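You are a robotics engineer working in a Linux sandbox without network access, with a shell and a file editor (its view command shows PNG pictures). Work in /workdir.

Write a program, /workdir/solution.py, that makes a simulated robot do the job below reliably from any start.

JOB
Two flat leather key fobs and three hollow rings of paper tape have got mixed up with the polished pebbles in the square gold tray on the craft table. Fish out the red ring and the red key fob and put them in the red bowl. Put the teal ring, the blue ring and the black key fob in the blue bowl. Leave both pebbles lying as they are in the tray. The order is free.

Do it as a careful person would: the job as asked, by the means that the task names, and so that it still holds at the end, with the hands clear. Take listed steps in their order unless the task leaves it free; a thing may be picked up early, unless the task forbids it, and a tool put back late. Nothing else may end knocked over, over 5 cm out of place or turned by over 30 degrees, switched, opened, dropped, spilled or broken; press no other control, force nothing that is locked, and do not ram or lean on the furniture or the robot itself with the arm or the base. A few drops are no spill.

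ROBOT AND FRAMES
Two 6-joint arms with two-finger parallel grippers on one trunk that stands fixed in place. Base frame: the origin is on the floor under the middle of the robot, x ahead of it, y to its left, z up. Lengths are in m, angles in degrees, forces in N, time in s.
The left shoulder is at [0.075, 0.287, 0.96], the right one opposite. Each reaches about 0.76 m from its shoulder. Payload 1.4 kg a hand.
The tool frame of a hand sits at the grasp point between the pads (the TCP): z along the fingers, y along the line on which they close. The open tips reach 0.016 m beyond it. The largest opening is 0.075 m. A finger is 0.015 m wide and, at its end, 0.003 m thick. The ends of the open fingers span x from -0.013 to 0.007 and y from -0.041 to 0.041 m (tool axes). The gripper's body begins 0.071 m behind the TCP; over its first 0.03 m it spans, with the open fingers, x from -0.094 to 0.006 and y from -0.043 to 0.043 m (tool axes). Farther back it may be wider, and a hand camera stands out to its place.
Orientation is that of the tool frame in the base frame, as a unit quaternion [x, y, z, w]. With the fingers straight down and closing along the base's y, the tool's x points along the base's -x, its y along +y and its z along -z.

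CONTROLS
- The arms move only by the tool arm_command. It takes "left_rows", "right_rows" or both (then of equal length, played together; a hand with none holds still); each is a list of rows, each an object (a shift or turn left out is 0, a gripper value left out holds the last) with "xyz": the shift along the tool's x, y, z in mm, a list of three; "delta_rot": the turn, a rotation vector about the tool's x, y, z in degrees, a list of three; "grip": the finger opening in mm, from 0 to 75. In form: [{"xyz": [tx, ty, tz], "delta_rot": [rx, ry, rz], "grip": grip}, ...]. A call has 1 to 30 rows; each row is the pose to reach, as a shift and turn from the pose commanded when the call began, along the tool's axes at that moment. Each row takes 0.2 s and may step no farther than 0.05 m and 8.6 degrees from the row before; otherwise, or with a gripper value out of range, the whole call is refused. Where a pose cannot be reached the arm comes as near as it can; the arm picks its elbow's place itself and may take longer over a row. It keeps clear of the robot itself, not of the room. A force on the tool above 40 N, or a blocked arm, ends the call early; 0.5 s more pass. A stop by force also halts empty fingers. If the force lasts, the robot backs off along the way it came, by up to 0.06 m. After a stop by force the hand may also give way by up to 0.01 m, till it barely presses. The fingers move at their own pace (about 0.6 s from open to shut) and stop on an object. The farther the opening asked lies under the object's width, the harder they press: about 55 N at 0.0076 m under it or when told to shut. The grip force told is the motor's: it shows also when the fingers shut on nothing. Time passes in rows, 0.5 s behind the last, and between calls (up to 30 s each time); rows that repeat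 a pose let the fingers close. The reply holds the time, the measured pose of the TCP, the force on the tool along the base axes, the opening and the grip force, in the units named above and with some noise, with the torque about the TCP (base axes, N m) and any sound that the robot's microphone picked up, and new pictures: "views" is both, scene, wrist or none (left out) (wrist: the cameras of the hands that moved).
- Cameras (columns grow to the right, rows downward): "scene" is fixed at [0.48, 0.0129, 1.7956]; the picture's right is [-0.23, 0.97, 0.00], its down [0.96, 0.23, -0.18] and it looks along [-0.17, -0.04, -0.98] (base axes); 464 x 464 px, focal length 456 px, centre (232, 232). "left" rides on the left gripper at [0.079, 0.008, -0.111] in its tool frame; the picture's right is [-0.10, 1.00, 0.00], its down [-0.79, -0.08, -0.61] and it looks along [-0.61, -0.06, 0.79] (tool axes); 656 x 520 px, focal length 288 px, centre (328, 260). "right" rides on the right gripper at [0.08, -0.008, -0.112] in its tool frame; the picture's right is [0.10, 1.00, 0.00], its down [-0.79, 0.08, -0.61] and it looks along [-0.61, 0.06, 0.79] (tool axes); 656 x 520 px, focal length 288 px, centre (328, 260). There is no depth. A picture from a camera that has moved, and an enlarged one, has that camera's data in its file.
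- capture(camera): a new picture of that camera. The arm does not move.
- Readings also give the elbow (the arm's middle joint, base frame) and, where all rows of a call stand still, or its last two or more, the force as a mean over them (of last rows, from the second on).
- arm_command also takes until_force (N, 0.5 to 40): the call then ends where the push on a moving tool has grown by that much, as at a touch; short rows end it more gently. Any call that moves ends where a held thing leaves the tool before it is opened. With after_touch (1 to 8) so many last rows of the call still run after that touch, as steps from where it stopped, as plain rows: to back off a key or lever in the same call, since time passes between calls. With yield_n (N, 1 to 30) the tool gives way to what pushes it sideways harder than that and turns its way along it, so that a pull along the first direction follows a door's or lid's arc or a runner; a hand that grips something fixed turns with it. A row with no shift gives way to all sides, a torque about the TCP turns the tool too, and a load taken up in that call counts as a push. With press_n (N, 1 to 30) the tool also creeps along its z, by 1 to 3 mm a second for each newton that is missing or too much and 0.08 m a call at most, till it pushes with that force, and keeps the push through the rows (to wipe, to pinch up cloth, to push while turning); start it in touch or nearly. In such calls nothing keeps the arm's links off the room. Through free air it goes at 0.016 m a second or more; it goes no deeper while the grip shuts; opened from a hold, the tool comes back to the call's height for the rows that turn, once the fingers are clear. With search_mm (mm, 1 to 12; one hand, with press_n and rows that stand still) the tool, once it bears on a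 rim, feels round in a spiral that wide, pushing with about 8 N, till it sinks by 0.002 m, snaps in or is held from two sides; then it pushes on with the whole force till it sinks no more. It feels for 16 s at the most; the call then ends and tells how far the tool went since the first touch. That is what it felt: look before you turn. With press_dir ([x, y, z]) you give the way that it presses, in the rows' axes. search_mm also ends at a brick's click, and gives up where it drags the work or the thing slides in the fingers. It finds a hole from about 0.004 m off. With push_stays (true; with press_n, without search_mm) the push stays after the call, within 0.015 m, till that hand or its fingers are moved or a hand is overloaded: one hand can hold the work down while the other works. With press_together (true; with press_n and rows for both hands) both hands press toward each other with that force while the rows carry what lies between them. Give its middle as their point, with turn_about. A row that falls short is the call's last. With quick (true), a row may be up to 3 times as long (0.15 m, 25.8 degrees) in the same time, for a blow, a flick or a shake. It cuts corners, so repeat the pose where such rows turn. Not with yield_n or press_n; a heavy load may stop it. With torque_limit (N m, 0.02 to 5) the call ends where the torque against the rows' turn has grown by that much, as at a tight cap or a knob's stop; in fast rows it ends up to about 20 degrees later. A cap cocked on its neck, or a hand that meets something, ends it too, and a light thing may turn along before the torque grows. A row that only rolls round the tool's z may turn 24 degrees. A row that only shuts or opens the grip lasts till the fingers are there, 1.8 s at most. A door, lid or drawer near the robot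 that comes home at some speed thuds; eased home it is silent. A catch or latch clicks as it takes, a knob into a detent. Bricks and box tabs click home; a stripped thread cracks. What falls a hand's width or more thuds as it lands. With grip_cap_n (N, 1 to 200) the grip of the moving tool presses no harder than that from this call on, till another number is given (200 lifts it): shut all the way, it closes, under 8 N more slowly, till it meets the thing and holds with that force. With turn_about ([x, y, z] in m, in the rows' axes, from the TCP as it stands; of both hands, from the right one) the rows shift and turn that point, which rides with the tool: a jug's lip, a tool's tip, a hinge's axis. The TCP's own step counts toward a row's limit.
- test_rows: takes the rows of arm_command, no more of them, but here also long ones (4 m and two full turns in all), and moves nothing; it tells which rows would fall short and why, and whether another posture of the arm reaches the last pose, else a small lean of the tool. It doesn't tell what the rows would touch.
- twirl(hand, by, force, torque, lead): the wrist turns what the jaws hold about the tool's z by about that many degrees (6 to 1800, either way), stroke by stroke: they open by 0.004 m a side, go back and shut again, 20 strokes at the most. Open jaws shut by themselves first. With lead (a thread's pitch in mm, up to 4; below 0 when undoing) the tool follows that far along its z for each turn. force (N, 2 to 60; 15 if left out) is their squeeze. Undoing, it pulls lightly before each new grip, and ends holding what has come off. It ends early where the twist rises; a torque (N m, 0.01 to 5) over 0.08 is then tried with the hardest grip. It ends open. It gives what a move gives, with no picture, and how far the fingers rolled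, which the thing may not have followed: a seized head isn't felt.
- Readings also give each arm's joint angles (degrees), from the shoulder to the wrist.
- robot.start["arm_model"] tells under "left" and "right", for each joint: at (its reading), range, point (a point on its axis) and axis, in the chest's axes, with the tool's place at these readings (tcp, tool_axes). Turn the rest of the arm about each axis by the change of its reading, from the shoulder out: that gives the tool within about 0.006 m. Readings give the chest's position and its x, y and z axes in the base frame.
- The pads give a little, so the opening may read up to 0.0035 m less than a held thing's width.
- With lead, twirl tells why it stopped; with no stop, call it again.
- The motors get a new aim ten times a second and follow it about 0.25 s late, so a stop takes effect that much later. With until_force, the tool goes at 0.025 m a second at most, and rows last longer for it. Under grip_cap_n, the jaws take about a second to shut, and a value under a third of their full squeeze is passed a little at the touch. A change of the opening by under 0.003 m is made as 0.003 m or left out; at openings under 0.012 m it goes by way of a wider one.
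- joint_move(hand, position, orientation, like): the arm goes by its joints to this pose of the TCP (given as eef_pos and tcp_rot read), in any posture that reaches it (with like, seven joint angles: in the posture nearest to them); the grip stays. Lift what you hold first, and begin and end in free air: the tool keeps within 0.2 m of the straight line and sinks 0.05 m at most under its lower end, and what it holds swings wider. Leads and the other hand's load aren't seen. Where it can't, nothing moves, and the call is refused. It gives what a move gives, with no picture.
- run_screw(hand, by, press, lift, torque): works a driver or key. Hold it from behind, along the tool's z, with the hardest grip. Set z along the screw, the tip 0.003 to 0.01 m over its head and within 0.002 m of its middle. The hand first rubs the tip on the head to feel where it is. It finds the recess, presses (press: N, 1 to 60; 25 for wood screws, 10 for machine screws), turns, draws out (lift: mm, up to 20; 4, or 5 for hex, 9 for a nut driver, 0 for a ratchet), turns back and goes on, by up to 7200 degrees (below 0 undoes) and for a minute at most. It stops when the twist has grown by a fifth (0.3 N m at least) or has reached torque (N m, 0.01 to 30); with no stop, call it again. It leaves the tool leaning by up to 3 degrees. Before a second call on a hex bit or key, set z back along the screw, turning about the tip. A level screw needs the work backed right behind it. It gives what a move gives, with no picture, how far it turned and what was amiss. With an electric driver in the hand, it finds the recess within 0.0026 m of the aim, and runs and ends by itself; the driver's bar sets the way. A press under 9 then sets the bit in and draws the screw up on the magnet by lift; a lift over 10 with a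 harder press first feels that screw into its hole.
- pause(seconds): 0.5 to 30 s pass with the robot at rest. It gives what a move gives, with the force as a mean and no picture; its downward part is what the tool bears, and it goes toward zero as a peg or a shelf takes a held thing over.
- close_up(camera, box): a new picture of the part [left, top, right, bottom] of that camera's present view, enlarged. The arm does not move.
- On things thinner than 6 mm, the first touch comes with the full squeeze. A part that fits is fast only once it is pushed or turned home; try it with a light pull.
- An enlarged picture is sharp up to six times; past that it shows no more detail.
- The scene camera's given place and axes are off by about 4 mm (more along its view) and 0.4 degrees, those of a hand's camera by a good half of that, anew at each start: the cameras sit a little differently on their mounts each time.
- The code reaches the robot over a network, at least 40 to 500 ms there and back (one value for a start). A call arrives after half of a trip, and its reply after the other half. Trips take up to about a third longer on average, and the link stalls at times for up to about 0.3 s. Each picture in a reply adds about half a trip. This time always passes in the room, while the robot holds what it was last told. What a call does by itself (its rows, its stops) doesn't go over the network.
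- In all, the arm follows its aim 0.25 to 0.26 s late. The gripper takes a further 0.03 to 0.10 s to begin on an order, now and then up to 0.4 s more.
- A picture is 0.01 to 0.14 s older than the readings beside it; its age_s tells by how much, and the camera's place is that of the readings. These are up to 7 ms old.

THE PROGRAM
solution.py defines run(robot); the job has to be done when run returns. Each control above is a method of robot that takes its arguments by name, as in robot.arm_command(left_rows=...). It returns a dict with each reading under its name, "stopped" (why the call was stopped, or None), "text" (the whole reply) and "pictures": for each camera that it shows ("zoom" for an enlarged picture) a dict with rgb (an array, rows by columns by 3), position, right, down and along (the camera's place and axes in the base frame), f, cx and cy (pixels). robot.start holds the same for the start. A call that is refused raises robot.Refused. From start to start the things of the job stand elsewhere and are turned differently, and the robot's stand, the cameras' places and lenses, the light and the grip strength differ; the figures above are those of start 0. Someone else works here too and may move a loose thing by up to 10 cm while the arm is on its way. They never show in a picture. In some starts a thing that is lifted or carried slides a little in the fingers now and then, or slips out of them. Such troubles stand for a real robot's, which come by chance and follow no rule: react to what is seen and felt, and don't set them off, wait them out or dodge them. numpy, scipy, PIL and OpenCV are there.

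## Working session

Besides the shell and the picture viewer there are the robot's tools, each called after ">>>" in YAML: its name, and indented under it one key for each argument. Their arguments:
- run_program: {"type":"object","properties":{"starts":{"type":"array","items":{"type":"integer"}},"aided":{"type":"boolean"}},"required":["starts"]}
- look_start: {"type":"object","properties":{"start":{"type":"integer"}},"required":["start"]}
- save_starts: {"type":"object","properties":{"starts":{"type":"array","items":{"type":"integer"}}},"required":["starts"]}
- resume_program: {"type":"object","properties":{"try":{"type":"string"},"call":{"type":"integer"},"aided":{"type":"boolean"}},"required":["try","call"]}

Start 0 reads:
clock: 0.0
left_eef_pos: [0.2528, 0.0997, 1.0317]
left_tcp_rot: [0.001, 1.0, -0.005, 0.0]
left_force: [1.1, -0.1, -0.8]
left_moment: [-0.03, -0.01, 0.03]
left_finger_gap: 0.0749
left_gripper_force: 0.1
left_joint angles: [40.0, 9.1, 0.0, 83.0, 87.6, 89.6, 39.9]
left_elbow: [0.107, 0.2598, 1.2209]
right_eef_pos: [0.2458, -0.1169, 1.0324]
right_tcp_rot: [0.0, 1.0, 0.004, -0.001]
right_force: [0.2, -0.4, 0.7]
right_moment: [0.04, 0.02, 0.01]
right_finger_gap: 0.0749
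right_gripper_force: 0.1
right_joint angles: [38.3, 5.5, 0.0, 86.8, 87.4, 89.6, 38.3]
right_elbow: [0.096, -0.2722, 1.2231]
chest position: [0.0001, -0.0001, 0.9599]
chest axes: [[1.0, 0.0, 0.0], [0.0, 1.0, 0.0], [0.0, 0.0, 1.0]]
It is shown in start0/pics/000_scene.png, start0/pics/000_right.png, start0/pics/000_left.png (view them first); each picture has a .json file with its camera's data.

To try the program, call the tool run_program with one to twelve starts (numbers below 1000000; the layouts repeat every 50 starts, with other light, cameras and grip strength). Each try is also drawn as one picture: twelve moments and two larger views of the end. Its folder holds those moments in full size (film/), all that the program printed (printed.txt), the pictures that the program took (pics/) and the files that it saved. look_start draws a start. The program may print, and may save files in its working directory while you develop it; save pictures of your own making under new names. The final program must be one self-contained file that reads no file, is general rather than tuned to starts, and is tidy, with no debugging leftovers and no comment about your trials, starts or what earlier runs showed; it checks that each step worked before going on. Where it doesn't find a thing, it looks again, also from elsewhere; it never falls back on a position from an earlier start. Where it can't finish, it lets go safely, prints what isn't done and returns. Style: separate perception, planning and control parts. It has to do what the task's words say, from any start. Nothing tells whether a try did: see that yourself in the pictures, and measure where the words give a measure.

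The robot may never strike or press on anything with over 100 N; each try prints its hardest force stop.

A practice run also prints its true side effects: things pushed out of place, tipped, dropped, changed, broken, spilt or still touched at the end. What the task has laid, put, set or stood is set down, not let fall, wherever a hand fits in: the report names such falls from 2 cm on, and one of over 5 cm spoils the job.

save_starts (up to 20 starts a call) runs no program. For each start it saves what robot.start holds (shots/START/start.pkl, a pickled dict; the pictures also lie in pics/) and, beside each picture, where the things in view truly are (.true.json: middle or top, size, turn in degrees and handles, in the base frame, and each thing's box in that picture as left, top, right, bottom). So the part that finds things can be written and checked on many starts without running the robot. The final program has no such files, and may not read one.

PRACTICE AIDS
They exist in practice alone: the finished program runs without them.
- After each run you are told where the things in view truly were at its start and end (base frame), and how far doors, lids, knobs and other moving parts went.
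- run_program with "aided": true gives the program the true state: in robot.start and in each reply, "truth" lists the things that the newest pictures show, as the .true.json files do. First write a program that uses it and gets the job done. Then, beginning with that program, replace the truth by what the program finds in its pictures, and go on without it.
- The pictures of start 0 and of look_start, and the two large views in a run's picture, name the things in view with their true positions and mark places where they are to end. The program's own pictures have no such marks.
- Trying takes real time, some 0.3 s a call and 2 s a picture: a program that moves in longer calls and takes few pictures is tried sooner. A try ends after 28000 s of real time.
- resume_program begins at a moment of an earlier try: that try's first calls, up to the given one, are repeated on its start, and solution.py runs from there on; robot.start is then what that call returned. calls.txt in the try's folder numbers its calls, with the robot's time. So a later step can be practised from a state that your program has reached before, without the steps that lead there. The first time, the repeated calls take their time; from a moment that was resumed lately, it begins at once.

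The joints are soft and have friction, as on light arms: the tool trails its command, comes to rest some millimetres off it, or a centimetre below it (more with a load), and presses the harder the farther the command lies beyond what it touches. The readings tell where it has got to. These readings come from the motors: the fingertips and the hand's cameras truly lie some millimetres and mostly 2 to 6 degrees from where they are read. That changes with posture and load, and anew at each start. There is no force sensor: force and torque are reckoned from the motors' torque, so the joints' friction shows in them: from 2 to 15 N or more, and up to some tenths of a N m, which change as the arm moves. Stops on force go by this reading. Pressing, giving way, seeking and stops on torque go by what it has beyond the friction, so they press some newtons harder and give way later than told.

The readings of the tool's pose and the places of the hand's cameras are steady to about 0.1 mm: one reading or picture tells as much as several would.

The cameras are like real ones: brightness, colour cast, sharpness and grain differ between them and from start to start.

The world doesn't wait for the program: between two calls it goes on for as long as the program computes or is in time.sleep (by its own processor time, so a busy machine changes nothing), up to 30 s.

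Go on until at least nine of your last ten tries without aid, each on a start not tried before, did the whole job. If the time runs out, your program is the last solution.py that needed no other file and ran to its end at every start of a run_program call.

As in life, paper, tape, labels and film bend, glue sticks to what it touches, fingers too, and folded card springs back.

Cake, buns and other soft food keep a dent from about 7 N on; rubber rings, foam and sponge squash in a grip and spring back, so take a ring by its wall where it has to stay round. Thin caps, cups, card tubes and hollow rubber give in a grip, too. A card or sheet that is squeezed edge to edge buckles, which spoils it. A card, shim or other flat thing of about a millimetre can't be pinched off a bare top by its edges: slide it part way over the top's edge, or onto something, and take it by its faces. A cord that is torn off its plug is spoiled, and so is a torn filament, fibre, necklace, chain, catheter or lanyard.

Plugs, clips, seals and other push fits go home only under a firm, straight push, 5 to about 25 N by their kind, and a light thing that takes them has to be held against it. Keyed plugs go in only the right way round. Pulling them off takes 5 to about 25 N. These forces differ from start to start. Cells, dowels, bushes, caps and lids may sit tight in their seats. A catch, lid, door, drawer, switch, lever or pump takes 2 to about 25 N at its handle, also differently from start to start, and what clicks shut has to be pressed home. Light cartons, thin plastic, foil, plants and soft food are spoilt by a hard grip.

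```bash
cd /workdir; ls -laR . | head -50; for f in start0/pics/*.json; do echo $f; cat $f; echo; done; nproc; python3 -V
```

```text
.:
total 16
drwxr-xr-x  4 agent agent 4096 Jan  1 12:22 .
drwxr-xr-x 22 root  root  4096 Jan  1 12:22 ..
drwxr-xr-x  2 agent agent 4096 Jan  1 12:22 pics
drwxr-xr-x  3 agent agent 4096 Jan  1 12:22 start0

./pics:
total 8
drwxr-xr-x 2 agent agent 4096 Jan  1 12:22 .
drwxr-xr-x 4 agent agent 4096 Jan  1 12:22 ..

./start0:
total 12
drwxr-xr-x 3 agent agent 4096 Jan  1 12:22 .
drwxr-xr-x 4 agent agent 4096 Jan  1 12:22 ..
drwxr-xr-x 2 agent agent 4096 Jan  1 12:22 pics

./start0/pics:
total 1292
drwxr-xr-x 2 agent agent   4096 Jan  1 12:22 .
drwxr-xr-x 3 agent agent   4096 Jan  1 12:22 ..
-rw-r--r-- 1 agent agent    198 Jan  1  1970 000_left.json
-rw-r--r-- 1 agent agent 537435 Jan  1  1970 000_left.png
-rw-r--r-- 1 agent agent    196 Jan  1  1970 000_right.json
-rw-r--r-- 1 agent agent 451315 Jan  1  1970 000_right.png
-rw-r--r-- 1 agent agent    196 Jan  1  1970 000_scene.json
-rw-r--r-- 1 agent agent 306404 Jan  1  1970 000_scene.png
start0/pics/000_left.json
{"position": [0.1747, 0.1098, 1.1422], "right": [0.0994, 0.995, -0.011], "down": [0.7872, -0.0718, 0.6124], "along": [0.6085, -0.0696, -0.7905], "f": 287.7, "cx": 328.0, "cy": 260.0, "age_s": 0.099}
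start0/pics/000_right.json
{"position": [0.166, -0.1246, 1.1448], "right": [-0.0979, 0.9952, 0.0075], "down": [0.7883, 0.073, 0.6109], "along": [0.6074, 0.0657, -0.7916], "f": 287.7, "cx": 328.0, "cy": 260.0, "age_s": 0.11}
start0/pics/000_scene.json
{"position": [0.48, 0.0129, 1.7956], "right": [-0.2316, 0.9728, 0.0], "down": [0.9574, 0.2279, -0.1774], "along": [-0.1726, -0.0411, -0.9841], "f": 456.0, "cx": 232.0, "cy": 232.0, "age_s": 0.106}
2
Python 3.13.15
```

View /workdir/start0/pics/000_scene.png

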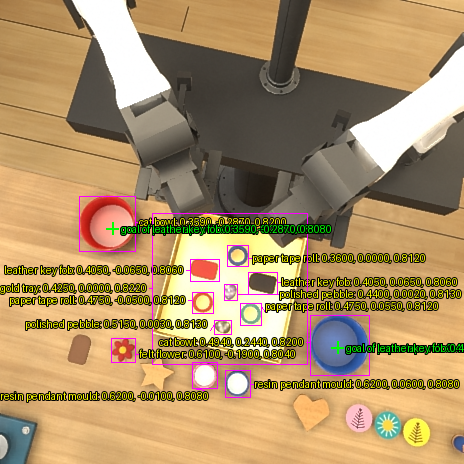

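View /workdir/start0/pics/000_right.png

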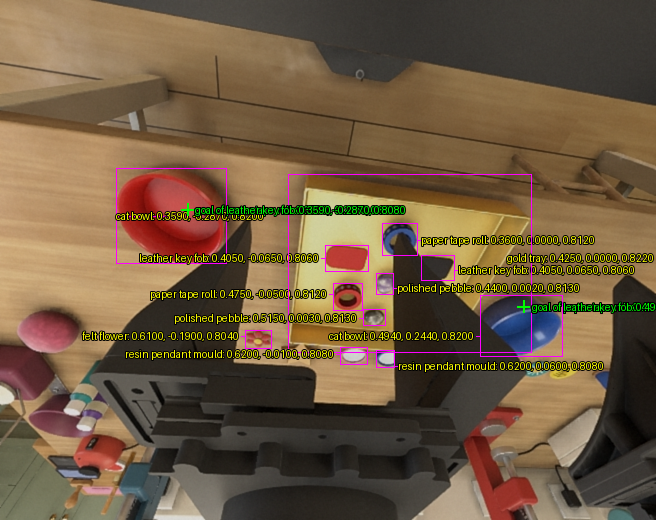

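View /workdir/start0/pics/000_left.png

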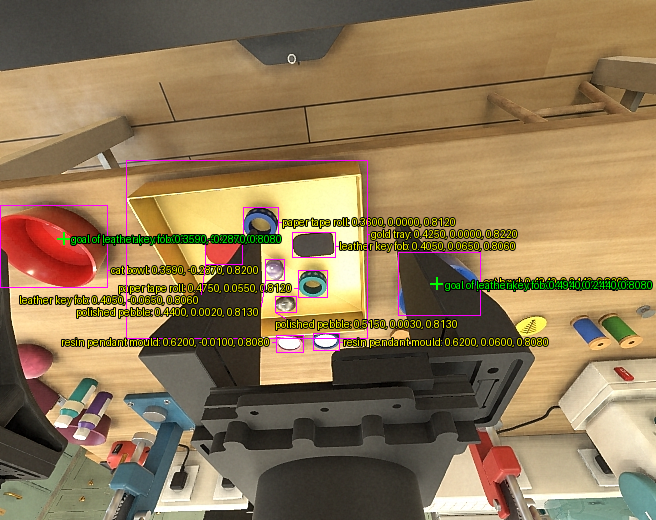

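>>> save_starts:
  starts: [0,1,2,3,4,5,6,7,8,9,10,11,12,13,14,15,16,17,18,19]

```text
shots/0: start.pkl, pics/000_scene.true.json, pics/000_right.true.json, pics/000_left.true.json
shots/1: start.pkl, pics/000_scene.true.json, pics/000_right.true.json, pics/000_left.true.json
shots/2: start.pkl, pics/000_scene.true.json, pics/000_right.true.json, pics/000_left.true.json
shots/3: start.pkl, pics/000_scene.true.json, pics/000_right.true.json, pics/000_left.true.json
shots/4: start.pkl, pics/000_scene.true.json, pics/000_right.true.json, pics/000_left.true.json
shots/5: start.pkl, pics/000_scene.true.json, pics/000_right.true.json, pics/000_left.true.json
shots/6: start.pkl, pics/000_scene.true.json, pics/000_right.true.json, pics/000_left.true.json
shots/7: start.pkl, pics/000_scene.true.json, pics/000_right.true.json, pics/000_left.true.json
shots/8: start.pkl, pics/000_scene.true.json, pics/000_right.true.json, pics/000_left.true.json
shots/9: start.pkl, pics/000_scene.true.json, pics/000_right.true.json, pics/000_left.true.json
shots/10: start.pkl, pics/000_scene.true.json, pics/000_right.true.json, pics/000_left.true.json
shots/11: start.pkl, pics/000_scene.true.json, pics/000_right.true.json, pics/000_left.true.json
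shots/12: start.pkl, pics/000_scene.true.json, pics/000_right.true.json, pics/000_left.true.json
shots/13: start.pkl, pics/000_scene.true.json, pics/000_right.true.json, pics/000_left.true.json
shots/14: start.pkl, pics/000_scene.true.json, pics/000_right.true.json, pics/000_left.true.json
shots/15: start.pkl, pics/000_scene.true.json, pics/000_right.true.json, pics/000_left.true.json
shots/16: start.pkl, pics/000_scene.true.json, pics/000_right.true.json, pics/000_left.true.json
shots/17: start.pkl, pics/000_scene.true.json, pics/000_right.true.json, pics/000_left.true.json
shots/18: start.pkl, pics/000_scene.true.json, pics/000_right.true.json, pics/000_left.true.json
shots/19: start.pkl, pics/000_scene.true.json, pics/000_right.true.json, pics/000_left.true.json
```

```bash
cd /workdir; ls -R shots/0; cat shots/0/pics/000_scene.true.json; python3 -c "
import pickle,pprint
s=pickle.load(open('shots/0/start.pkl','rb'))
for k,v in s.items():
    if k=='pictures':
        for c,p in v.items(): print(c,{kk:(vv if kk!='rgb' else (vv.shape,vv.dtype)) for kk,vv in p.items()})
    else: print(k, v)
"
```

```text
shots/0:
pics
start.pkl

shots/0/pics:
000_left.json
000_left.png
000_left.true.json
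000_right.json
000_right.png
000_right.true.json
000_scene.json
000_scene.png
000_scene.true.json
{"time_s": 0.0, "things": [{"name": "paper tape roll", "centre": [0.475, -0.05, 0.812], "size": [0.044, 0.044, 0.016], "yaw": 90.0, "tilt": 0, "foot_top_z": [0.804, 0.82], "box": [192, 292, 213, 313]}, {"name": "cat bowl", "centre": [0.359, -0.287, 0.82], "size": [0.12, 0.117, 0.041], "yaw": -4.0, "tilt": 0, "foot_top_z": [0.8, 0.841], "box": [79, 196, 135, 251]}, {"name": "paper tape roll", "centre": [0.475, 0.055, 0.812], "size": [0.044, 0.044, 0.016], "yaw": 90.0, "tilt": 0, "foot_top_z": [0.804, 0.82], "box": [240, 303, 261, 325]}, {"name": "cat bowl", "centre": [0.494, 0.244, 0.82], "size": [0.12, 0.117, 0.041], "yaw": 0.0, "tilt": 0, "foot_top_z": [0.8, 0.841], "box": [310, 315, 369, 375]}, {"name": "paper tape roll", "centre": [0.36, 0.0, 0.812], "size": [0.044, 0.044, 0.016], "yaw": 90.0, "tilt": 0, "foot_top_z": [0.804, 0.82], "box": [227, 245, 248, 266]}, {"name": "leather key fob", "centre": [0.405, 0.065, 0.806], "size": [0.04, 0.06, 0.004], "yaw": -180.0, "tilt": 0, "foot_top_z": [0.804, 0.807], "box": [248, 272, 277, 294]}, {"name": "leather key fob", "centre": [0.405, -0.065, 0.806], "size": [0.04, 0.06, 0.004], "yaw": -180.0, "tilt": 0, "foot_top_z": [0.804, 0.807], "box": [190, 259, 219, 281]}, {"name": "gold tray", "centre": [0.425, 0.0, 0.822], "size": [0.27, 0.27, 0.045], "yaw": 90.0, "tilt": 0, "foot_top_z": [0.8, 0.845], "box": [152, 213, 307, 364]}, {"name": "polished pebble", "centre": [0.44, 0.002, 0.813], "size": [0.036, 0.027, 0.019], "yaw": 180.0, "tilt": 0, "foot_top_z": [0.804, 0.823], "box": [224, 284, 237, 300]}, {"name": "polished pebble", "centre": [0.515, 0.003, 0.813], "size": [0.036, 0.027, 0.019], "yaw": 90.0, "tilt": 0, "foot_top_z": [0.804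, 0.823], "box": [214, 320, 231, 334]}, {"name": "resin pendant mould", "centre": [0.62, 0.06, 0.808], "size": [0.05, 0.05, 0.016], "yaw": 90.0, "tilt": 0, "foot_top_z": [0.8, 0.816], "box": [225, 370, 250, 397]}, {"name": "felt flower", "centre": [0.61, -0.19, 0.804], "size": [0.048, 0.048, 0.009], "yaw": 90.0, "tilt": 0, "foot_top_z": [0.8, 0.809], "box": [111, 338, 135, 362]}, {"name": "resin pendant mould", "centre": [0.62, -0.01, 0.808], "size": [0.05, 0.05, 0.016], "yaw": 90.0, "tilt": 0, "foot_top_z": [0.8, 0.816], "box": [192, 362, 217, 388]}]}stopped None
text clock: 0.0
left_eef_pos: [0.2528, 0.0997, 1.0317]
left_tcp_rot: [0.001, 1.0, -0.005, 0.0]
left_force: [1.1, -0.1, -0.8]
left_moment: [-0.03, -0.01, 0.03]
left_finger_gap: 0.0749
left_gripper_force: 0.1
left_joint angles: [40.0, 9.1, 0.0, 83.0, 87.6, 89.6, 39.9]
left_elbow: [0.107, 0.2598, 1.2209]
right_eef_pos: [0.2458, -0.1169, 1.0324]
right_tcp_rot: [0.0, 1.0, 0.004, -0.001]
right_force: [0.2, -0.4, 0.7]
right_moment: [0.04, 0.02, 0.01]
right_finger_gap: 0.0749
right_gripper_force: 0.1
right_joint angles: [38.3, 5.5, 0.0, 86.8, 87.4, 89.6, 38.3]
right_elbow: [0.096, -0.2722, 1.2231]
chest position: [0.0001, -0.0001, 0.9599]
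chest axes: [[1.0, 0.0, 0.0], [0.0, 1.0, 0.0], [0.0, 0.0, 1.0]]
clock 0.0
left_eef_pos [0.2528, 0.0997, 1.0317]
left_tcp_rot [0.001, 1.0, -0.005, 0.0]
left_force [1.1, -0.1, -0.8]
left_moment [-0.03, -0.01, 0.03]
left_finger_gap 0.0749
left_gripper_force 0.1
left_joint angles [40.0, 9.1, 0.0, 83.0, 87.6, 89.6, 39.9]
left_elbow [0.107, 0.2598, 1.2209]
right_eef_pos [0.2458, -0.1169, 1.0324]
right_tcp_rot [0.0, 1.0, 0.004, -0.001]
right_force [0.2, -0.4, 0.7]
right_moment [0.04, 0.02, 0.01]
right_finger_gap 0.0749
right_gripper_force 0.1
right_joint angles [38.3, 5.5, 0.0, 86.8, 87.4, 89.6, 38.3]
right_elbow [0.096, -0.2722, 1.2231]
chest position [0.0001, -0.0001, 0.9599]
chest axes [[1.0, 0.0, 0.0], [0.0, 1.0, 0.0], [0.0, 0.0, 1.0]]
scene {'position': array([0.48  , 0.0129, 1.7956]), 'right': array([-0.2316,  0.9728,  0.    ]), 'down': array([ 0.9574,  0.2279, -0.1774]), 'along': array([-0.1726, -0.0411, -0.9841]), 'f': 456.0, 'cx': 232.0, 'cy': 232.0, 'age_s': 0.106, 'rgb': ((464, 464, 3), dtype('uint8'))}
right {'position': array([ 0.166 , -0.1246,  1.1448]), 'right': array([-0.0979,  0.9952,  0.0075]), 'down': array([0.7883, 0.073 , 0.6109]), 'along': array([ 0.6074,  0.0657, -0.7916]), 'f': 287.7, 'cx': 328.0, 'cy': 260.0, 'age_s': 0.11, 'rgb': ((520, 656, 3), dtype('uint8'))}
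left {'position': array([0.1747, 0.1098, 1.1422]), 'right': array([ 0.0994,  0.995 , -0.011 ]), 'down': array([ 0.7872, -0.0718,  0.6124]), 'along': array([ 0.6085, -0.0696, -0.7905]), 'f': 287.7, 'cx': 328.0, 'cy': 260.0, 'age_s': 0.099, 'rgb': ((520, 656, 3), dtype('uint8'))}
arm_model {'left': {'at': [39.99, 9.07, 0.0, 82.99, 87.55, 89.56, 39.86], 'range': [[-148.0, 173.0], [-88.0, 118.0], [0.0, 0.0], [2.0, 175.0], [-88.0, 88.0], [2.0, 178.0], [-118.0, 118.0]], 'point': [[0.06, 0.3, -0.0409], [0.0753, 0.2871, 0.0], [0.0753, 0.2871, 0.0], [0.1072, 0.2604, 0.2607], [0.2964, 0.1016, 0.3119], [0.3271, 0.0759, 0.2382], [0.2968, 0.101, 0.2026]], 'axis': [[0.0, 0.0, -1.0], [0.6427, 0.7661, 0.0], [0.0, 0.0, 0.0], [0.6427, 0.7661, 0.0], [0.6427, 0.7661, 0.0], [0.7661, -0.6427, 0.0069], [-0.0003, 0.0103, 0.9999]], 'slides': [False, False, False, False, False, False, False], 'tcp': [0.2529, 0.0997, 0.0716], 'tool_axes': [[-1.0, 0.0023, -0.0004], [0.0023, 0.9999, -0.0103], [0.0003, -0.0103, -0.9999]]}, 'right': {'at': [38.33, 5.54, 0.0, 86.81, 87.41, 89.58, 38.33], 'range': [[-148.0, 173.0], [-88.0, 118.0], [0.0, 0.0], [2.0, 175.0], [-88.0, 88.0], [2.0, 178.0], [-118.0, 118.0]], 'point': [[0.06, -0.3, -0.0409], [0.0757, -0.2876, 0.0], [0.0757, -0.2876, 0.0], [0.0957, -0.2718, 0.2628], [0.2896, -0.1184, 0.3127], [0.3209, -0.0937, 0.2389], [0.2898, -0.1179, 0.2034]], 'axis': [[0.0, 0.0, 1.0], [-0.6202, 0.7844, 0.0], [0.0, 0.0, 0.0], [-0.6202, 0.7844, 0.0], [-0.6202, 0.7844, 0.0], [-0.7844, -0.6202, -0.0043], [-0.0011, 0.0083, -1.0]], 'slides': [False, False, False, False, False, False, False], 'tcp': [0.2457, -0.1169, 0.0724], 'tool_axes': [[-1.0, -0.0001, 0.0011], [-0.0001, 1.0, 0.0083], [-0.0011, 0.0083, -1.0]]}}
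```

```bash
cd /workdir; mkdir -p view; python3 -c "
from PIL import Image
import pickle
for b in range(0,20,10):
    W=Image.new('RGB',(464*4,464*3))
    for i in range(10):
        s=pickle.load(open(f'shots/{b+i}/start.pkl','rb'))
        W.paste(Image.fromarray(s['pictures']['scene']['rgb']),(464*(i%4),464*(i//4)))
    W.save(f'view/scenes{b}.png')
"
```

```text
(no output)
```

View /workdir/view/scenes0.png

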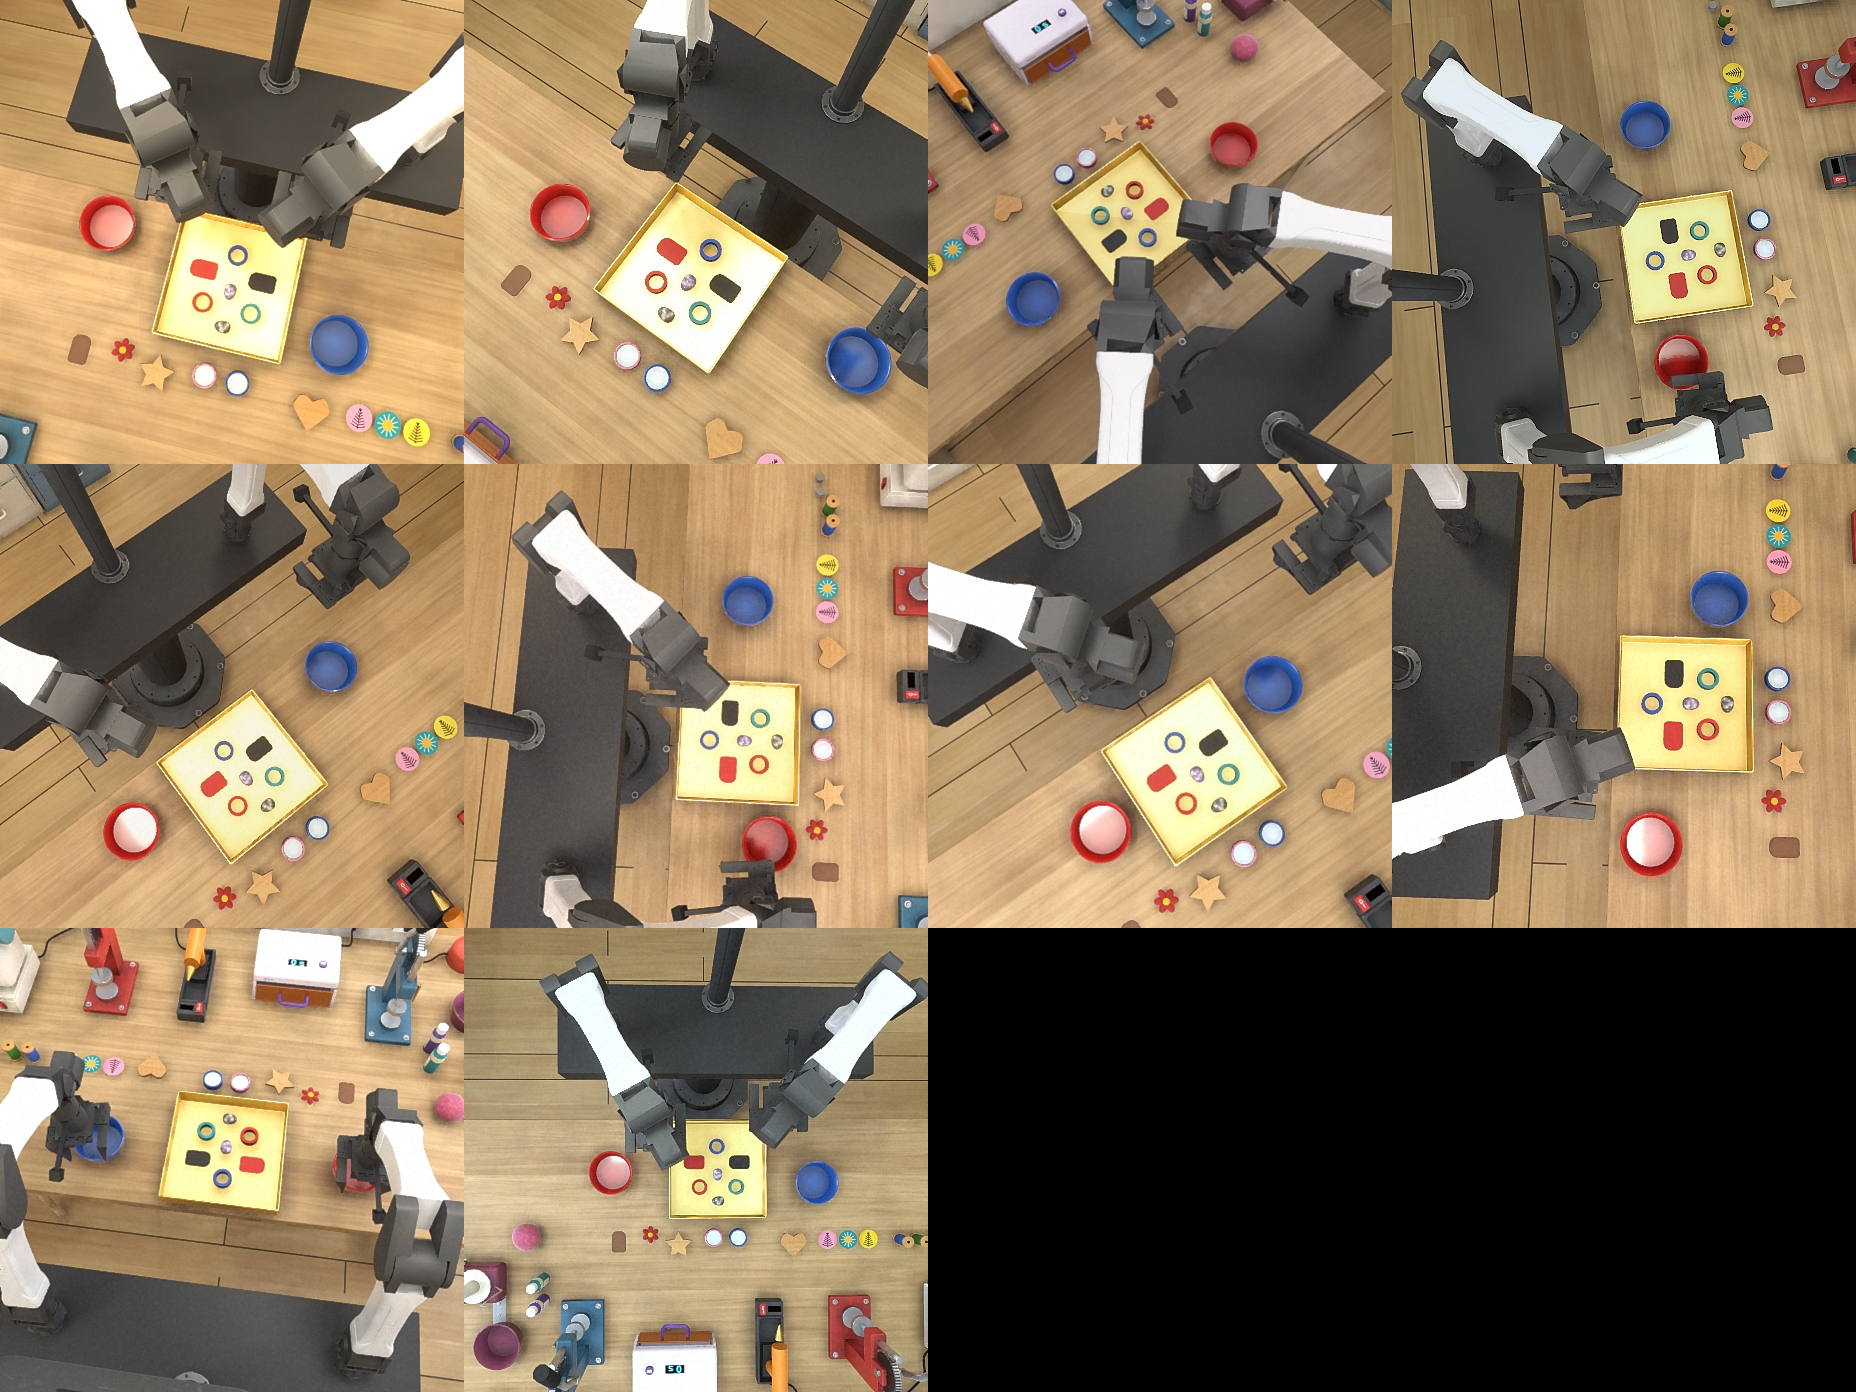

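View /workdir/view/scenes10.png

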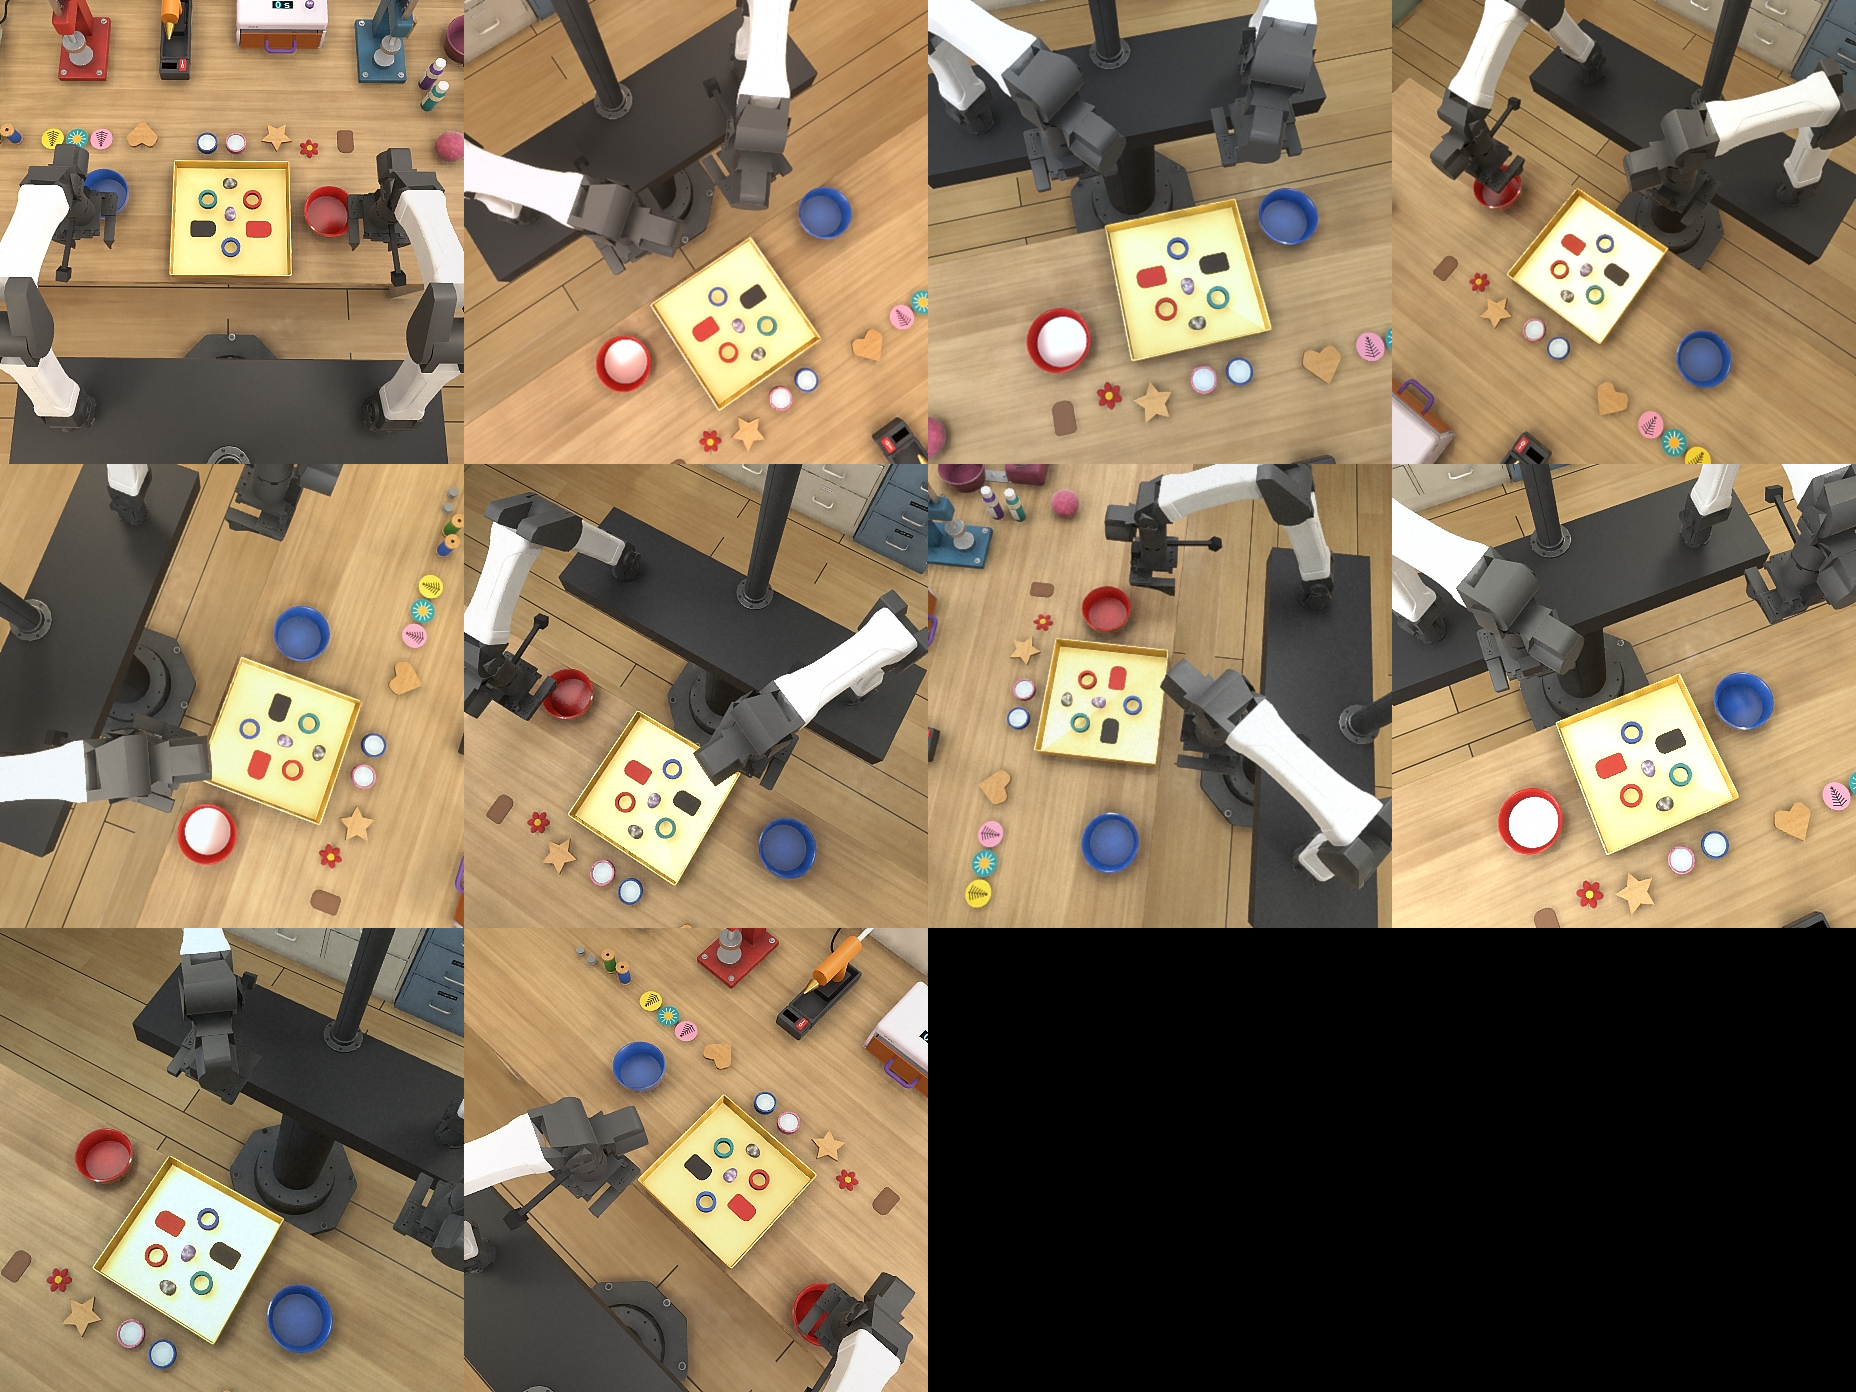

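```bash
cd /workdir; python3 -c "
import json,pickle
for i in range(20):
    s=pickle.load(open(f'shots/{i}/start.pkl','rb'))
    print('---',i, s['chest position'], s['left_eef_pos'], s['right_eef_pos'], s['pictures']['scene']['position'], s['pictures']['scene']['f'], s['pictures']['left']['f'])
    t=json.load(open(f'shots/{i}/pics/000_scene.true.json'))
    for th in t['things']:
        if i<6 or 'tray' in th['name'] or 'bowl' in th['name']: print('  ',th['name'],th['centre'],th['size'],th['yaw'],th['tilt'],th['foot_top_z'])
"
```

```text
--- 0 [0.0001, -0.0001, 0.9599] [0.2528, 0.0997, 1.0317] [0.2458, -0.1169, 1.0324] [0.48   0.0129 1.7956] 456.0 287.7
   paper tape roll [0.475, -0.05, 0.812] [0.044, 0.044, 0.016] 90.0 0 [0.804, 0.82]
   cat bowl [0.359, -0.287, 0.82] [0.12, 0.117, 0.041] -4.0 0 [0.8, 0.841]
   paper tape roll [0.475, 0.055, 0.812] [0.044, 0.044, 0.016] 90.0 0 [0.804, 0.82]
   cat bowl [0.494, 0.244, 0.82] [0.12, 0.117, 0.041] 0.0 0 [0.8, 0.841]
   paper tape roll [0.36, 0.0, 0.812] [0.044, 0.044, 0.016] 90.0 0 [0.804, 0.82]
   leather key fob [0.405, 0.065, 0.806] [0.04, 0.06, 0.004] -180.0 0 [0.804, 0.807]
   leather key fob [0.405, -0.065, 0.806] [0.04, 0.06, 0.004] -180.0 0 [0.804, 0.807]
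   gold tray [0.425, 0.0, 0.822] [0.27, 0.27, 0.045] 90.0 0 [0.8, 0.845]
   polished pebble [0.44, 0.002, 0.813] [0.036, 0.027, 0.019] 180.0 0 [0.804, 0.823]
   polished pebble [0.515, 0.003, 0.813] [0.036, 0.027, 0.019] 90.0 0 [0.804, 0.823]
   resin pendant mould [0.62, 0.06, 0.808] [0.05, 0.05, 0.016] 90.0 0 [0.8, 0.816]
   felt flower [0.61, -0.19, 0.804] [0.048, 0.048, 0.009] 90.0 0 [0.8, 0.809]
   resin pendant mould [0.62, -0.01, 0.808] [0.05, 0.05, 0.016] 90.0 0 [0.8, 0.816]
--- 1 [-0.0002, 0.0, 0.9601] [0.3056, 0.3002, 1.0315] [0.2775, -0.1844, 1.0319] [0.6108 0.0812 1.8511] 540.0 287.7
   paper tape roll [0.475, -0.1, 0.812] [0.044, 0.044, 0.016] 90.0 0 [0.804, 0.82]
   cat bowl [0.475, -0.336, 0.82] [0.12, 0.117, 0.041] 3.0 0 [0.8, 0.841]
   paper tape roll [0.475, 0.005, 0.812] [0.044, 0.044, 0.016] 90.0 0 [0.804, 0.82]
   cat bowl [0.38, 0.295, 0.82] [0.12, 0.117, 0.041] -25.0 0 [0.8, 0.841]
   paper tape roll [0.36, -0.05, 0.812] [0.044, 0.044, 0.016] 90.0 0 [0.804, 0.82]
   leather key fob [0.405, 0.015, 0.806] [0.04, 0.06, 0.004] -180.0 0 [0.804, 0.807]
   leather key fob [0.405, -0.115, 0.806] [0.04, 0.06, 0.004] -180.0 0 [0.804, 0.807]
   gold tray [0.425, -0.05, 0.822] [0.27, 0.27, 0.045] 90.0 0 [0.8, 0.845]
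   polished pebble [0.44, -0.048, 0.813] [0.036, 0.027, 0.019] -180.0 0 [0.804, 0.823]
   polished pebble [0.515, -0.047, 0.813] [0.036, 0.027, 0.019] 90.0 0 [0.804, 0.823]
   badge blank [0.63, 0.33, 0.802] [0.044, 0.044, 0.005] 90.0 0 [0.8, 0.805]
   badge blank [0.63, 0.27, 0.802] [0.044, 0.044, 0.005] 90.0 0 [0.8, 0.805]
   felt flower [0.61, -0.24, 0.804] [0.048, 0.048, 0.009] 90.0 0 [0.8, 0.809]
   badge blank [0.63, 0.39, 0.802] [0.044, 0.044, 0.005] 90.0 0 [0.8, 0.805]
   wooden heart plaque [0.645, 0.17, 0.804] [0.076, 0.07, 0.009] 90.0 0 [0.8, 0.809]
   thread spool [0.63, 0.48, 0.826] [0.032, 0.032, 0.052] 90.0 0 [0.8, 0.852]
--- 2 [0.0, -0.0, 0.9602] [0.2525, 0.1061, 1.0314] [0.2496, -0.1124, 1.0324] [0.229  0.0995 1.8316] 439.8 287.7
   paper tape roll [0.575, -0.1, 0.812] [0.044, 0.044, 0.016] 90.0 0 [0.804, 0.82]
   cat bowl [0.509, -0.362, 0.82] [0.12, 0.117, 0.041] -1.0 0 [0.8, 0.841]
   paper tape roll [0.575, 0.005, 0.812] [0.044, 0.044, 0.016] 90.0 0 [0.804, 0.82]
   cat bowl [0.504, 0.242, 0.82] [0.12, 0.117, 0.041] 174.0 0 [0.8, 0.841]
   paper tape roll [0.46, -0.05, 0.812] [0.044, 0.044, 0.016] 90.0 0 [0.804, 0.82]
   leather key fob [0.505, 0.015, 0.806] [0.04, 0.06, 0.004] -180.0 0 [0.804, 0.807]
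   leather key fob [0.505, -0.115, 0.806] [0.04, 0.06, 0.004] -180.0 0 [0.804, 0.807]
   gold tray [0.525, -0.05, 0.822] [0.27, 0.27, 0.045] 90.0 0 [0.8, 0.845]
   polished pebble [0.54, -0.048, 0.813] [0.036, 0.027, 0.019] 180.0 0 [0.804, 0.823]
   polished pebble [0.615, -0.047, 0.813] [0.036, 0.027, 0.019] 90.0 0 [0.804, 0.823]
--- 3 [-0.0001, -0.0001, 0.96] [0.2483, 0.1113, 1.0323] [0.3977, -0.3026, 0.8848] [ 0.3311 -0.0811  1.8437] 439.6 287.7
   paper tape roll [0.525, -0.05, 0.812] [0.044, 0.044, 0.016] 90.0 0 [0.804, 0.82]
   cat bowl [0.43, -0.231, 0.82] [0.12, 0.117, 0.041] 22.0 0 [0.8, 0.841]
   paper tape roll [0.525, 0.055, 0.812] [0.044, 0.044, 0.016] 90.0 0 [0.804, 0.82]
   cat bowl [0.436, 0.325, 0.82] [0.12, 0.117, 0.041] 124.0 0 [0.8, 0.841]
   paper tape roll [0.41, 0.0, 0.812] [0.044, 0.044, 0.016] 90.0 0 [0.804, 0.82]
   leather key fob [0.455, 0.065, 0.806] [0.04, 0.06, 0.004] -180.0 0 [0.804, 0.807]
   leather key fob [0.455, -0.065, 0.806] [0.04, 0.06, 0.004] -180.0 0 [0.804, 0.807]
   leather key fob [0.68, -0.28, 0.802] [0.04, 0.06, 0.004] 90.0 0 [0.8, 0.803]
   felt flower [0.66, -0.19, 0.804] [0.048, 0.048, 0.009] 90.0 0 [0.8, 0.809]
   gold tray [0.475, 0.0, 0.822] [0.27, 0.27, 0.045] 90.0 0 [0.8, 0.845]
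   polished pebble [0.49, 0.002, 0.813] [0.036, 0.027, 0.019] 180.0 0 [0.804, 0.823]
   leftover yarn ball [0.66, -0.53, 0.825] [0.076, 0.076, 0.05] 90.0 0 [0.8, 0.85]
   polished pebble [0.565, 0.003, 0.813] [0.036, 0.027, 0.019] 90.0 0 [0.804, 0.823]
   wooden star plaque [0.686, -0.11, 0.804] [0.076, 0.072, 0.009] 90.0 0 [0.8, 0.809]
   resin pendant mould [0.67, -0.01, 0.808] [0.05, 0.05, 0.016] 90.0 0 [0.8, 0.816]
   settled paint bottle [0.78, -0.49, 0.847] [0.034, 0.032, 0.094] 90.0 0 [0.8, 0.894]
--- 4 [-0.0, 0.0001, 0.9599] [0.3057, 0.3002, 1.0315] [0.2808, -0.1811, 1.0322] [ 0.5383 -0.0947  1.8358] 448.9 287.7
   paper tape roll [0.575, -0.1, 0.812] [0.044, 0.044, 0.016] 90.0 0 [0.804, 0.82]
   cat bowl [0.477, -0.311, 0.82] [0.12, 0.117, 0.041] 11.0 0 [0.8, 0.841]
   paper tape roll [0.575, 0.005, 0.812] [0.044, 0.044, 0.016] 90.0 0 [0.804, 0.82]
   cat bowl [0.459, 0.263, 0.82] [0.12, 0.117, 0.041] 12.0 0 [0.8, 0.841]
   paper tape roll [0.46, -0.05, 0.812] [0.044, 0.044, 0.016] 90.0 0 [0.804, 0.82]
   leather key fob [0.505, 0.015, 0.806] [0.04, 0.06, 0.004] -180.0 0 [0.804, 0.807]
   leather key fob [0.505, -0.115, 0.806] [0.04, 0.06, 0.004] -180.0 0 [0.804, 0.807]
   gold tray [0.525, -0.05, 0.822] [0.27, 0.27, 0.045] 90.0 0 [0.8, 0.845]
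   polished pebble [0.54, -0.048, 0.813] [0.036, 0.027, 0.019] -180.0 0 [0.804, 0.823]
   polished pebble [0.615, -0.047, 0.813] [0.036, 0.027, 0.019] 90.0 0 [0.804, 0.823]
--- 5 [0.0002, -0.0001, 0.9601] [0.2517, 0.1062, 1.0316] [0.3985, -0.3008, 0.8845] [ 0.3261 -0.0469  1.8587] 456.6 287.7
   paper tape roll [0.475, -0.05, 0.812] [0.044, 0.044, 0.016] 90.0 0 [0.804, 0.82]
   cat bowl [0.498, -0.22, 0.82] [0.12, 0.117, 0.041] -91.0 0 [0.8, 0.841]
   paper tape roll [0.475, 0.055, 0.812] [0.044, 0.044, 0.016] 90.0 0 [0.804, 0.82]
   cat bowl [0.435, 0.328, 0.82] [0.12, 0.117, 0.041] -17.0 0 [0.8, 0.841]
   paper tape roll [0.36, 0.0, 0.812] [0.044, 0.044, 0.016] 90.0 0 [0.804, 0.82]
   leather key fob [0.405, 0.065, 0.806] [0.04, 0.06, 0.004] -180.0 0 [0.804, 0.807]
   leather key fob [0.405, -0.065, 0.806] [0.04, 0.06, 0.004] -180.0 0 [0.804, 0.807]
   leather key fob [0.63, -0.28, 0.802] [0.04, 0.06, 0.004] 90.0 0 [0.8, 0.803]
   felt flower [0.61, -0.19, 0.804] [0.048, 0.048, 0.009] 90.0 0 [0.8, 0.809]
   gold tray [0.425, 0.0, 0.822] [0.27, 0.27, 0.045] 90.0 0 [0.8, 0.845]
   polished pebble [0.44, 0.002, 0.813] [0.036, 0.027, 0.019] 180.0 0 [0.804, 0.823]
   leftover yarn ball [0.61, -0.53, 0.825] [0.076, 0.076, 0.05] 90.0 0 [0.8, 0.85]
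   wooden star plaque [0.636, -0.11, 0.804] [0.076, 0.072, 0.009] 90.0 0 [0.8, 0.809]
   polished pebble [0.515, 0.003, 0.813] [0.036, 0.027, 0.019] 90.0 0 [0.804, 0.823]
   resin pendant mould [0.62, -0.01, 0.808] [0.05, 0.05, 0.016] 90.0 0 [0.8, 0.816]
   settled paint bottle [0.73, -0.49, 0.847] [0.034, 0.032, 0.094] 90.0 0 [0.8, 0.894]
--- 6 [0.0002, -0.0001, 0.9602] [0.3058, 0.3026, 1.0302] [0.247, -0.1147, 1.0326] [ 0.5005 -0.1123  1.8294] 488.2 287.7
   cat bowl [0.524, -0.27, 0.82] [0.12, 0.117, 0.041] -167.0 0 [0.8, 0.841]
   cat bowl [0.475, 0.183, 0.82] [0.12, 0.117, 0.041] 105.0 0 [0.8, 0.841]
   gold tray [0.525, -0.05, 0.822] [0.27, 0.27, 0.045] 90.0 0 [0.8, 0.845]
--- 7 [-0.0, 0.0001, 0.9601] [0.3027, 0.3022, 1.0314] [0.2742, -0.1889, 1.0321] [ 0.4066 -0.1949  1.8144] 488.1 287.7
   cat bowl [0.463, -0.327, 0.82] [0.12, 0.117, 0.041] 79.0 0 [0.8, 0.841]
   cat bowl [0.594, 0.171, 0.82] [0.12, 0.117, 0.041] -105.0 0 [0.8, 0.841]
   gold tray [0.525, -0.05, 0.822] [0.27, 0.27, 0.045] 90.0 0 [0.8, 0.845]
--- 8 [-0.0, -0.0, 0.96] [0.3979, 0.3006, 0.8858] [0.3964, -0.3029, 0.8844] [ 0.0619 -0.0677  1.8448] 467.2 287.7
   cat bowl [0.469, -0.309, 0.82] [0.12, 0.117, 0.041] 52.0 0 [0.8, 0.841]
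   cat bowl [0.466, 0.301, 0.82] [0.12, 0.117, 0.041] 31.0 0 [0.8, 0.841]
   gold tray [0.475, 0.0, 0.822] [0.27, 0.27, 0.045] 90.0 0 [0.8, 0.845]
--- 9 [0.0001, -0.0002, 0.9599] [0.2504, 0.106, 1.0318] [0.2972, -0.1567, 1.0339] [ 0.4097 -0.0946  1.8709] 370.1 287.7
   cat bowl [0.433, -0.295, 0.82] [0.12, 0.117, 0.041] 135.0 0 [0.8, 0.841]
   cat bowl [0.464, 0.279, 0.82] [0.12, 0.117, 0.041] 130.0 0 [0.8, 0.841]
   gold tray [0.425, 0.0, 0.822] [0.27, 0.27, 0.045] 90.0 0 [0.8, 0.845]
--- 10 [-0.0001, -0.0001, 0.9598] [0.3984, 0.2997, 0.8849] [0.3982, -0.3017, 0.8846] [ 2.0290e-01 -1.7000e-03  1.8268e+00] 450.9 287.7
   cat bowl [0.491, -0.227, 0.82] [0.12, 0.117, 0.041] 15.0 0 [0.8, 0.841]
   cat bowl [0.529, 0.297, 0.82] [0.12, 0.117, 0.041] -116.0 0 [0.8, 0.841]
   gold tray [0.475, 0.0, 0.822] [0.27, 0.27, 0.045] 90.0 0 [0.8, 0.845]
--- 11 [0.0001, -0.0, 0.9601] [0.2507, 0.1078, 1.0317] [0.2436, -0.1207, 1.032] [ 0.4384 -0.0845  1.8413] 453.5 287.7
   cat bowl [0.464, -0.302, 0.82] [0.12, 0.117, 0.041] 103.0 0 [0.8, 0.841]
   cat bowl [0.439, 0.257, 0.82] [0.12, 0.117, 0.041] -155.0 0 [0.8, 0.841]
   gold tray [0.525, -0.05, 0.822] [0.27, 0.27, 0.045] 90.0 0 [0.8, 0.845]
--- 12 [0.0002, -0.0001, 0.9599] [0.2778, 0.1876, 1.032] [0.2528, -0.1049, 1.0313] [ 0.6614 -0.0474  1.8026] 498.2 287.7
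   cat bowl [0.542, -0.211, 0.82] [0.12, 0.117, 0.041] -6.0 0 [0.8, 0.841]
   cat bowl [0.398, 0.281, 0.82] [0.12, 0.117, 0.041] 109.0 0 [0.8, 0.841]
   gold tray [0.475, 0.05, 0.822] [0.27, 0.27, 0.045] 90.0 0 [0.8, 0.845]
--- 13 [0.0001, 0.0001, 0.9599] [0.2553, 0.0979, 1.0312] [0.3967, -0.3002, 0.8844] [0.6326 0.2267 1.8229] 434.9 287.7
   cat bowl [0.45, -0.302, 0.82] [0.12, 0.117, 0.041] 103.0 0 [0.8, 0.841]
   cat bowl [0.502, 0.336, 0.82] [0.12, 0.117, 0.041] -42.0 0 [0.8, 0.841]
   gold tray [0.475, 0.0, 0.822] [0.27, 0.27, 0.045] 90.0 0 [0.8, 0.845]
--- 14 [0.0, 0.0001, 0.96] [0.3064, 0.2996, 1.0333] [0.2927, -0.1667, 1.0345] [ 0.4334 -0.1106  1.8084] 463.8 287.7
   cat bowl [0.452, -0.281, 0.82] [0.12, 0.117, 0.041] 81.0 0 [0.8, 0.841]
   cat bowl [0.493, 0.178, 0.82] [0.12, 0.117, 0.041] -20.0 0 [0.8, 0.841]
   gold tray [0.525, -0.05, 0.822] [0.27, 0.27, 0.045] 90.0 0 [0.8, 0.845]
--- 15 [-0.0001, -0.0001, 0.96] [0.2875, 0.1676, 1.0321] [0.3981, -0.301, 0.8844] [0.4978 0.1612 1.8244] 452.3 287.7
   cat bowl [0.391, -0.246, 0.82] [0.12, 0.117, 0.041] -6.0 0 [0.8, 0.841]
   cat bowl [0.426, 0.344, 0.82] [0.12, 0.117, 0.041] 103.0 0 [0.8, 0.841]
   gold tray [0.475, 0.05, 0.822] [0.27, 0.27, 0.045] 90.0 0 [0.8, 0.845]
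--- 16 [0.0002, -0.0, 0.9599] [0.2507, 0.1054, 1.0324] [0.398, -0.3015, 0.8846] [0.3615 0.2696 1.8286] 450.5 287.7
   cat bowl [0.553, -0.229, 0.82] [0.12, 0.117, 0.041] 78.0 0 [0.8, 0.841]
   cat bowl [0.466, 0.307, 0.82] [0.12, 0.117, 0.041] 17.0 0 [0.8, 0.841]
   gold tray [0.525, 0.0, 0.822] [0.27, 0.27, 0.045] 90.0 0 [0.8, 0.845]
--- 17 [0.0, -0.0001, 0.9603] [0.3057, 0.3004, 1.0319] [0.2449, -0.121, 1.0325] [ 0.6318 -0.1161  1.7965] 501.7 287.7
   cat bowl [0.498, -0.242, 0.82] [0.12, 0.117, 0.041] -34.0 0 [0.8, 0.841]
   cat bowl [0.441, 0.23, 0.82] [0.12, 0.117, 0.041] -22.0 0 [0.8, 0.841]
   gold tray [0.475, 0.0, 0.822] [0.27, 0.27, 0.045] 90.0 0 [0.8, 0.845]
--- 18 [-0.0, 0.0, 0.9601] [0.3056, 0.302, 1.0311] [0.2416, -0.1255, 1.0323] [0.6583 0.1234 1.7802] 490.3 287.7
   cat bowl [0.457, -0.305, 0.82] [0.12, 0.117, 0.041] -56.0 0 [0.8, 0.841]
   cat bowl [0.54, 0.197, 0.82] [0.12, 0.117, 0.041] -111.0 0 [0.8, 0.841]
   gold tray [0.525, -0.05, 0.822] [0.27, 0.27, 0.045] 90.0 0 [0.8, 0.845]
--- 19 [-0.0001, 0.0, 0.9601] [0.2834, 0.181, 1.0325] [0.3982, -0.2997, 0.8844] [ 0.3048 -0.0799  1.8611] 490.6 287.7
   cat bowl [0.451, -0.274, 0.82] [0.12, 0.117, 0.041] -173.0 0 [0.8, 0.841]
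   cat bowl [0.58, 0.373, 0.82] [0.12, 0.117, 0.041] 29.0 0 [0.8, 0.841]
   gold tray [0.525, 0.05, 0.822] [0.27, 0.27, 0.045] 90.0 0 [0.8, 0.845]
```

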